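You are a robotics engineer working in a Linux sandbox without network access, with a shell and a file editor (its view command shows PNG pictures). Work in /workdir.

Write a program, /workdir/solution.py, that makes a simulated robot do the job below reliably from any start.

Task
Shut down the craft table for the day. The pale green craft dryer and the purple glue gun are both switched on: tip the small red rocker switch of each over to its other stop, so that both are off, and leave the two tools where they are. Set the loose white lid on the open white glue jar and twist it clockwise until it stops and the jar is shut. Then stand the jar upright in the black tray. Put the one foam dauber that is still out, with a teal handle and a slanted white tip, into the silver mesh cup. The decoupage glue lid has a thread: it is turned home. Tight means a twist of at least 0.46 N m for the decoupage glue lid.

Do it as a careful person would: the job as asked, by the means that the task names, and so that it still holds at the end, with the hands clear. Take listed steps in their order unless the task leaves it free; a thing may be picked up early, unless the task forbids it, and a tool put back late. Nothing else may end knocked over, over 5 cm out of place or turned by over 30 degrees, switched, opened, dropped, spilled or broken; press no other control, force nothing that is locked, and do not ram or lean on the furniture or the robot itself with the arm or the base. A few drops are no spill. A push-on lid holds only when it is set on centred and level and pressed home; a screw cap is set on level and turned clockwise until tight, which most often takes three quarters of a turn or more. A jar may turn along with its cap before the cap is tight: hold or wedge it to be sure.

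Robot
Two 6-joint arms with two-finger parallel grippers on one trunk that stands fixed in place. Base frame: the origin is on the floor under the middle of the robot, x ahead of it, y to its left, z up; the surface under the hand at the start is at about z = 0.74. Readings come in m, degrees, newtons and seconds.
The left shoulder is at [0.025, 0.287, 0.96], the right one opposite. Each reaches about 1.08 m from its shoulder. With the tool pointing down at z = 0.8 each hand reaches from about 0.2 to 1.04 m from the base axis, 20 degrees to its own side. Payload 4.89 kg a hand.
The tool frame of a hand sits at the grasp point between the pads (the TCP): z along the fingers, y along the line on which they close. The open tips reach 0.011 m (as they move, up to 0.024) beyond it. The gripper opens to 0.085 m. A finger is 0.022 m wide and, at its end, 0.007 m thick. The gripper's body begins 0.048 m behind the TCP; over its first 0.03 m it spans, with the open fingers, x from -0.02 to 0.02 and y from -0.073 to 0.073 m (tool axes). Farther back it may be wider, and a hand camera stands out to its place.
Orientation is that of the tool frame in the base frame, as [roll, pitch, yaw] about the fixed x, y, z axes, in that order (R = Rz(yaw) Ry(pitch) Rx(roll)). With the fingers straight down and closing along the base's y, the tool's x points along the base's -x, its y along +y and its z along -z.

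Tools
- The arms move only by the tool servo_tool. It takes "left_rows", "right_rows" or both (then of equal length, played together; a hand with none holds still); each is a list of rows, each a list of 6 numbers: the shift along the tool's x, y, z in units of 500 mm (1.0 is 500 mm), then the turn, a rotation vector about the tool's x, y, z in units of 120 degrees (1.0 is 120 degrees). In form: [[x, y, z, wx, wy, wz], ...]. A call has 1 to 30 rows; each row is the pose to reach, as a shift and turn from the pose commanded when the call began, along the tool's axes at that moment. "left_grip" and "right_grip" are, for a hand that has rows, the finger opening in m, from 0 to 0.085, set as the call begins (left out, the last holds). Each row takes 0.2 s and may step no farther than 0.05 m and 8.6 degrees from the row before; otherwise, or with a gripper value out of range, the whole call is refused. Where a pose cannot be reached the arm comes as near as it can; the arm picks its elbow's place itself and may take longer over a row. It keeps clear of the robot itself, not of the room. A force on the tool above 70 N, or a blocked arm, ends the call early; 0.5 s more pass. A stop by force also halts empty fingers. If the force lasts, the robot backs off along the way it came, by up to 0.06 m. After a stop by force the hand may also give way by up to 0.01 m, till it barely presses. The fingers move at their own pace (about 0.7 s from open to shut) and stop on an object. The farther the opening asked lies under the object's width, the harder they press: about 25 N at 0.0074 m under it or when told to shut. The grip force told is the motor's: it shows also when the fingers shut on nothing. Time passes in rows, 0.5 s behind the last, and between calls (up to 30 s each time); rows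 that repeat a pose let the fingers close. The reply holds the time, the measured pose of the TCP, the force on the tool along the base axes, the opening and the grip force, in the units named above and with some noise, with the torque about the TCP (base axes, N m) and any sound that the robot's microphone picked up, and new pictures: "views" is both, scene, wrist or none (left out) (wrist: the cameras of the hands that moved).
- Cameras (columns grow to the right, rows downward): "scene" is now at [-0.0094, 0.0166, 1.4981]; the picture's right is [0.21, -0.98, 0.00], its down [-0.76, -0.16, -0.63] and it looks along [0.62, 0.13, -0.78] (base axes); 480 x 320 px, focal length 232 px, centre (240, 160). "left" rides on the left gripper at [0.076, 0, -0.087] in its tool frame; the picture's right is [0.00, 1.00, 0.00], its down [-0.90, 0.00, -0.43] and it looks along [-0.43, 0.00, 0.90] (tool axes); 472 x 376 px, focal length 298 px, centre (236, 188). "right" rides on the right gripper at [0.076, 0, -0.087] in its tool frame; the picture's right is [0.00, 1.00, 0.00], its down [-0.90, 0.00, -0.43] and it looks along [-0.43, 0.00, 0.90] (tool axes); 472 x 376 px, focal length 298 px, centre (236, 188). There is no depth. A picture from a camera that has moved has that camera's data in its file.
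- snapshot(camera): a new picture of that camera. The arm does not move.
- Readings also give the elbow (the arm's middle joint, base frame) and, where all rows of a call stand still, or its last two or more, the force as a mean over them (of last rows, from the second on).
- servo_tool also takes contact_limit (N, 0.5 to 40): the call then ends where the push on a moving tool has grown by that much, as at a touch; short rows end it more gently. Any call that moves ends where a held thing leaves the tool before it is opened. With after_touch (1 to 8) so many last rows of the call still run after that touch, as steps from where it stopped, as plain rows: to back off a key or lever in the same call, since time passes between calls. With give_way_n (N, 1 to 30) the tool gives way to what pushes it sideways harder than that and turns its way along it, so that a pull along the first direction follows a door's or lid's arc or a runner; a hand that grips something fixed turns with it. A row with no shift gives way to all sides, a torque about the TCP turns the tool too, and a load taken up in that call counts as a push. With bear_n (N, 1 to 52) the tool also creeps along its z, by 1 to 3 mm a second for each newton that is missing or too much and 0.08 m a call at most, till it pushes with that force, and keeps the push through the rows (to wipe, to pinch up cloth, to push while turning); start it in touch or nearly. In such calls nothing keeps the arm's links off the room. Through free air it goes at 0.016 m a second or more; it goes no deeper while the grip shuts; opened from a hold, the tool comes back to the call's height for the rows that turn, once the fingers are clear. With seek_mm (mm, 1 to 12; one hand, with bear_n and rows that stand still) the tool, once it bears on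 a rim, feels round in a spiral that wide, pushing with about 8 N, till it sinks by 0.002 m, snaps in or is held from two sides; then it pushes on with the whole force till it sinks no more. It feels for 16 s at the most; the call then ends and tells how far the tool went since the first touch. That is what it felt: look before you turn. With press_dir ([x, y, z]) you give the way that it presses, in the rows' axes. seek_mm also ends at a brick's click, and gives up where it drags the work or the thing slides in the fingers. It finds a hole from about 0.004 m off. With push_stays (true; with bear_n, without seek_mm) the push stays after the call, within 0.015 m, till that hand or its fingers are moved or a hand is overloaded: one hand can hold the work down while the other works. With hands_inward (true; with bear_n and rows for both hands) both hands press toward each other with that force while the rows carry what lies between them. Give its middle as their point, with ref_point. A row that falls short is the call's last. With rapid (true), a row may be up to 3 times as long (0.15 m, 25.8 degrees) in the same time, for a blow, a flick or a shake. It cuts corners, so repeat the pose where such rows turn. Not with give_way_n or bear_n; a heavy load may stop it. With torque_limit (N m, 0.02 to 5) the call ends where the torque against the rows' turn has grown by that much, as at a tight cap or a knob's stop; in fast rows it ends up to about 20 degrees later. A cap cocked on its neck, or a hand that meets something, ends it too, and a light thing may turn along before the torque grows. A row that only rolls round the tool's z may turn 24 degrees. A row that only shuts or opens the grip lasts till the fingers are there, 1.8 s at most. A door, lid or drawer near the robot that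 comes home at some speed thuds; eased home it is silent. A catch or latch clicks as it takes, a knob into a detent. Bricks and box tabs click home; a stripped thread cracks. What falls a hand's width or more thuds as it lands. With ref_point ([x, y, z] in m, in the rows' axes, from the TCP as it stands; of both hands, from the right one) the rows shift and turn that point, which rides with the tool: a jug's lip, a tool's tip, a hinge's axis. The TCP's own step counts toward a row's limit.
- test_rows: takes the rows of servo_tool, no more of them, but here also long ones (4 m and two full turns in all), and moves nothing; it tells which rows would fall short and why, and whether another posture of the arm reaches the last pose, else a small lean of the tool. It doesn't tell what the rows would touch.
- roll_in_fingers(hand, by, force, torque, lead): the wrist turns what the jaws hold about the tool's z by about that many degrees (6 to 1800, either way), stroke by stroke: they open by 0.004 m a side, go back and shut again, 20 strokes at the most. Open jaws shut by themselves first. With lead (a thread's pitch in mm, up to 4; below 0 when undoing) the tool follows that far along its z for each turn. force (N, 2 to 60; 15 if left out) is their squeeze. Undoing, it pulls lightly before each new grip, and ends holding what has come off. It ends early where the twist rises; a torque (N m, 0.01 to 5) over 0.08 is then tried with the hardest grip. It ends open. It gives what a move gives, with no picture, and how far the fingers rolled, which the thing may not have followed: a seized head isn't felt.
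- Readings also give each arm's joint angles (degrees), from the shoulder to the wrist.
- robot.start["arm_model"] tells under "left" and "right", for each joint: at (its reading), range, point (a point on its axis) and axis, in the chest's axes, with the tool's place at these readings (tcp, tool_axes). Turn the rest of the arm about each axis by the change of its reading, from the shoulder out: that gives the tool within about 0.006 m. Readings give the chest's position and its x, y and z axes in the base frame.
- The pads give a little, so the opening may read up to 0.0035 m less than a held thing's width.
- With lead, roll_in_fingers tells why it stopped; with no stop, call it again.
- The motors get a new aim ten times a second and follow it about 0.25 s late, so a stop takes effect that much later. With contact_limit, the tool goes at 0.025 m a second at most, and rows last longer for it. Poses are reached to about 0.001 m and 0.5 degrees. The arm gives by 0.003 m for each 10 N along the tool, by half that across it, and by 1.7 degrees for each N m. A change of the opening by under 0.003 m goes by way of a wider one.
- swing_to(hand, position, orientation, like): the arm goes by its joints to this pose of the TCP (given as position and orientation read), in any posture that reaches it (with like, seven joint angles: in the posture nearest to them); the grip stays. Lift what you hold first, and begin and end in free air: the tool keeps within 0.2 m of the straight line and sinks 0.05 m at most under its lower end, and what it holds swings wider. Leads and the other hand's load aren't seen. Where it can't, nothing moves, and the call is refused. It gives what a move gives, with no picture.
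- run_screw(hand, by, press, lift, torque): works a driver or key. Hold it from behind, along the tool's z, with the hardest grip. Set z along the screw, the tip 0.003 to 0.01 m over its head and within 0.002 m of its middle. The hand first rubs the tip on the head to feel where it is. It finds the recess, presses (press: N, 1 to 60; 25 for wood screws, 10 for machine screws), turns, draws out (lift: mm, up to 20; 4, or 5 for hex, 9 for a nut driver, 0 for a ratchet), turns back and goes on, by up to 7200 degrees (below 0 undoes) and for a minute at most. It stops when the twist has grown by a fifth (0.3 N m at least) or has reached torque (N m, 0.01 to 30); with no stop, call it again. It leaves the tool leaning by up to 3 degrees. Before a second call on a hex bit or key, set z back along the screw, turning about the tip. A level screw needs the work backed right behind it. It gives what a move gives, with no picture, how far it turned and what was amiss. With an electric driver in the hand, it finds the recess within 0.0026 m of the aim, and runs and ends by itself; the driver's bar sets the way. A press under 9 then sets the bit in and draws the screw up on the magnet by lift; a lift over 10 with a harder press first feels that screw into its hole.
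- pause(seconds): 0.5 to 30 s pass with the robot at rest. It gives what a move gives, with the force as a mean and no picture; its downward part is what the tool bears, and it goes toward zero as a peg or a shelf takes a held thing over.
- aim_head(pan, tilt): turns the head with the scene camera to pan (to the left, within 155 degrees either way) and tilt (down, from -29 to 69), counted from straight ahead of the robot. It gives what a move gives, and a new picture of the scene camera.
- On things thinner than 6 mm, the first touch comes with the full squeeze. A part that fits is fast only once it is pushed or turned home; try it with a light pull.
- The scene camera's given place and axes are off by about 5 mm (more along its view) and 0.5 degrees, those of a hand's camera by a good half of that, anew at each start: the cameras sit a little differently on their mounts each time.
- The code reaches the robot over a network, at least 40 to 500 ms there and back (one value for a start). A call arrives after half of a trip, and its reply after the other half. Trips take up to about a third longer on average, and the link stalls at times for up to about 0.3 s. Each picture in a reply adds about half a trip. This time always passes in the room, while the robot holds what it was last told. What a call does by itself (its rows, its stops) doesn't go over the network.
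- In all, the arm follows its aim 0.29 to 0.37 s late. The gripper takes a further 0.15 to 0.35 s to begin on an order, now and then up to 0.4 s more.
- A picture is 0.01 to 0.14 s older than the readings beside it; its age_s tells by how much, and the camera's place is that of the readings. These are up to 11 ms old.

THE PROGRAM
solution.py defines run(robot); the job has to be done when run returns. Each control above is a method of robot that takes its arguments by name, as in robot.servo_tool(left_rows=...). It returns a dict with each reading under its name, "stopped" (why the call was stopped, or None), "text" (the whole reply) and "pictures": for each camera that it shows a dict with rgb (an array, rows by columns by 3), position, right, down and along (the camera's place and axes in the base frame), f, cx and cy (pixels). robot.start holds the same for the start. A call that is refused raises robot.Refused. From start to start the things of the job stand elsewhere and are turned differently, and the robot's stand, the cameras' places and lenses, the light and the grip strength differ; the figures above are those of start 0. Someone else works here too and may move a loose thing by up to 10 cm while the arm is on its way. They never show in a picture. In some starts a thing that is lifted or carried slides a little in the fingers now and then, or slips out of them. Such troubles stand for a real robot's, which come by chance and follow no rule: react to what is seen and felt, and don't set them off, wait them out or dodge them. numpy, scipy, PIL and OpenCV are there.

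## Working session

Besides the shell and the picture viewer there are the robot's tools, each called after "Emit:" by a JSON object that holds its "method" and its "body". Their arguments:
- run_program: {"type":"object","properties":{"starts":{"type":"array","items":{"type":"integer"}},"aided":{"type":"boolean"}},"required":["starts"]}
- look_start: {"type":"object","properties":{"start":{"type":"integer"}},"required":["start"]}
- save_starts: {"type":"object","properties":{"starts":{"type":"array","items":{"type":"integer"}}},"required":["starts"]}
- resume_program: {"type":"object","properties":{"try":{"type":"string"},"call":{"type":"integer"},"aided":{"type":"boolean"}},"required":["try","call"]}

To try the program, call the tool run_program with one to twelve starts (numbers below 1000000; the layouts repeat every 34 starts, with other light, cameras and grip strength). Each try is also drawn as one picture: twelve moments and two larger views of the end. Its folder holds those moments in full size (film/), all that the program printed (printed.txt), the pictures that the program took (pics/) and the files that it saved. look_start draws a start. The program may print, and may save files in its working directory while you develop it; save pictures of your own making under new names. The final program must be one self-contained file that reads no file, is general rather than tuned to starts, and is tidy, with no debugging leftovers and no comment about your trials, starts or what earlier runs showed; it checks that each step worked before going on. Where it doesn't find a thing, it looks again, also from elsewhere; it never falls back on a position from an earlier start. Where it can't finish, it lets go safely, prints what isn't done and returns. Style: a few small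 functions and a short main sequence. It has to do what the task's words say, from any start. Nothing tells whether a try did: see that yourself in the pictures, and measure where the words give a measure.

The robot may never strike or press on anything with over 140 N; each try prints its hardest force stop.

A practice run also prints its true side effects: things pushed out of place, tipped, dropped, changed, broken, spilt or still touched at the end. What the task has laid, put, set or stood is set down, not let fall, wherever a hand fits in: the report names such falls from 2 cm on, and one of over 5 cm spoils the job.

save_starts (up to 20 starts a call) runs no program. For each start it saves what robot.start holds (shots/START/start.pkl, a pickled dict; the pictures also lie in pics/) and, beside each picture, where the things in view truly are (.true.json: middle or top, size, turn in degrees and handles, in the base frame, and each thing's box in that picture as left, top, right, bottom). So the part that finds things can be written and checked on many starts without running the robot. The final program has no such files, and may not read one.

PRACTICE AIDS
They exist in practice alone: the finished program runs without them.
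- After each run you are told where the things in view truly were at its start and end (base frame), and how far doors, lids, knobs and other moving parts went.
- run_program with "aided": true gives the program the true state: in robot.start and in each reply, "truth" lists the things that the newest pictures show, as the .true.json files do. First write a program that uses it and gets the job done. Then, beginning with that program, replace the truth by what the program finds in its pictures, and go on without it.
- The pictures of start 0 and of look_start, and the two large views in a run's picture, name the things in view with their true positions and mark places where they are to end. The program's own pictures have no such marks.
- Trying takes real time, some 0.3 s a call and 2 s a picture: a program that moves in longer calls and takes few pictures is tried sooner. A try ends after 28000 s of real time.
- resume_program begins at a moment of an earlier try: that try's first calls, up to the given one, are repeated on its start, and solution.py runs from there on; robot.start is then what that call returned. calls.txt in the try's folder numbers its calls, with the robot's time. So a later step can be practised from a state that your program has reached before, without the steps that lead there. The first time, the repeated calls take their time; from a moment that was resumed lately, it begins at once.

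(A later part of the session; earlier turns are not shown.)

View /tmp/m5.png

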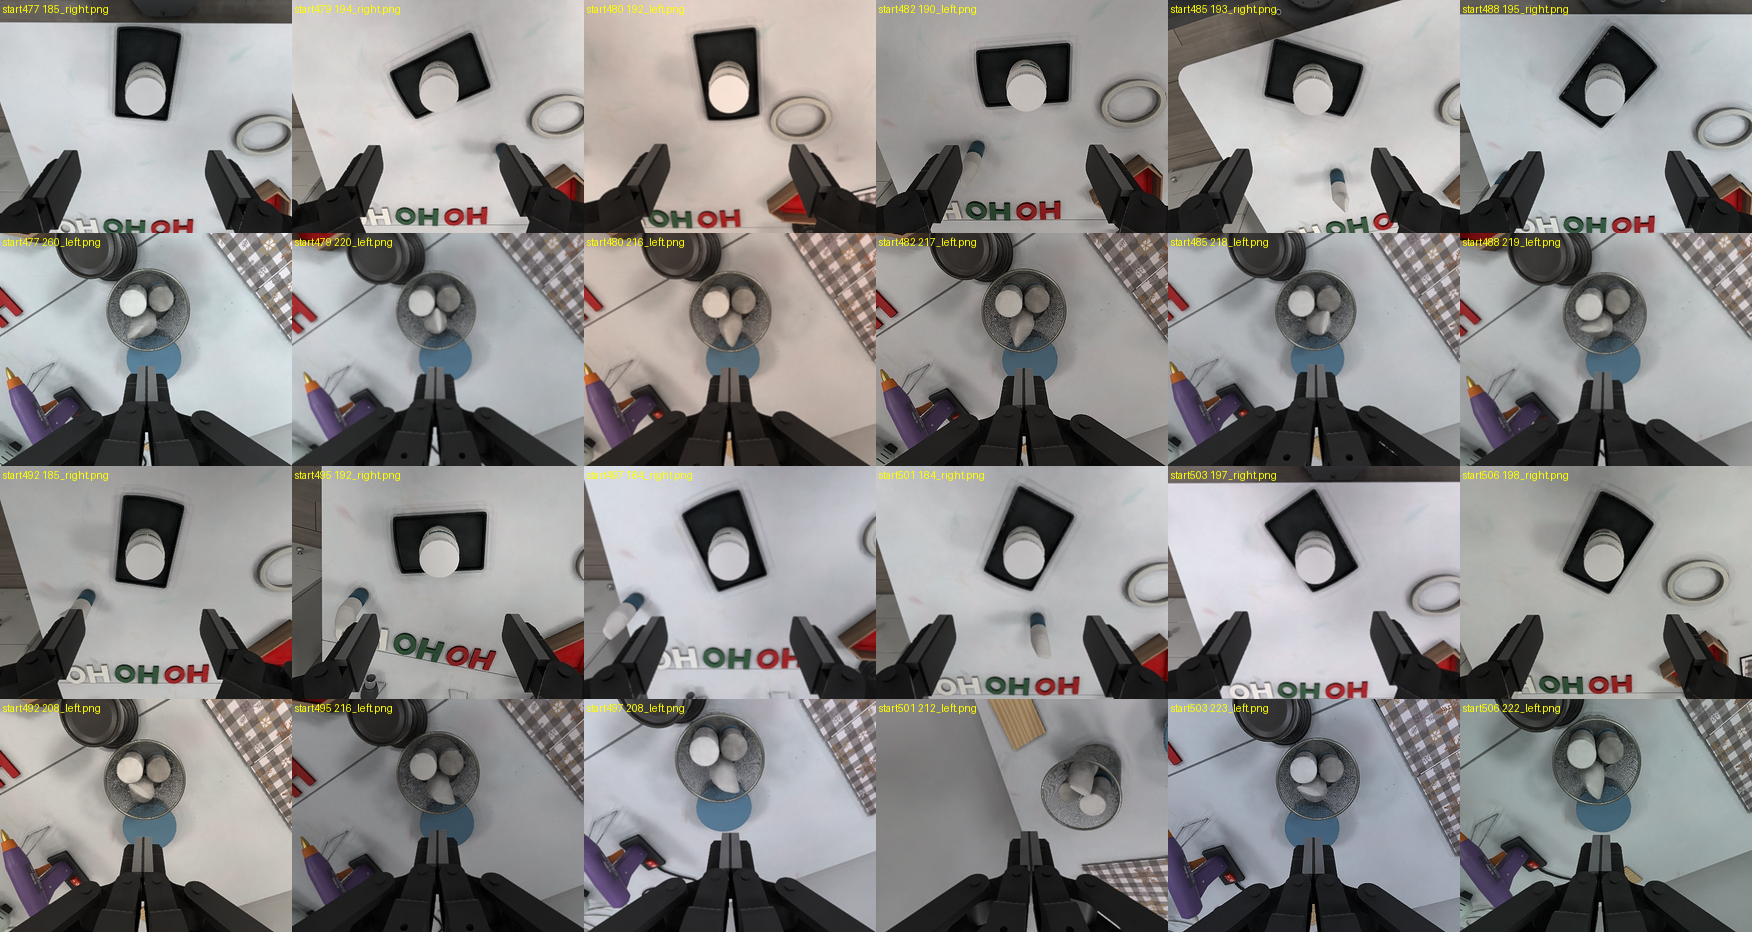

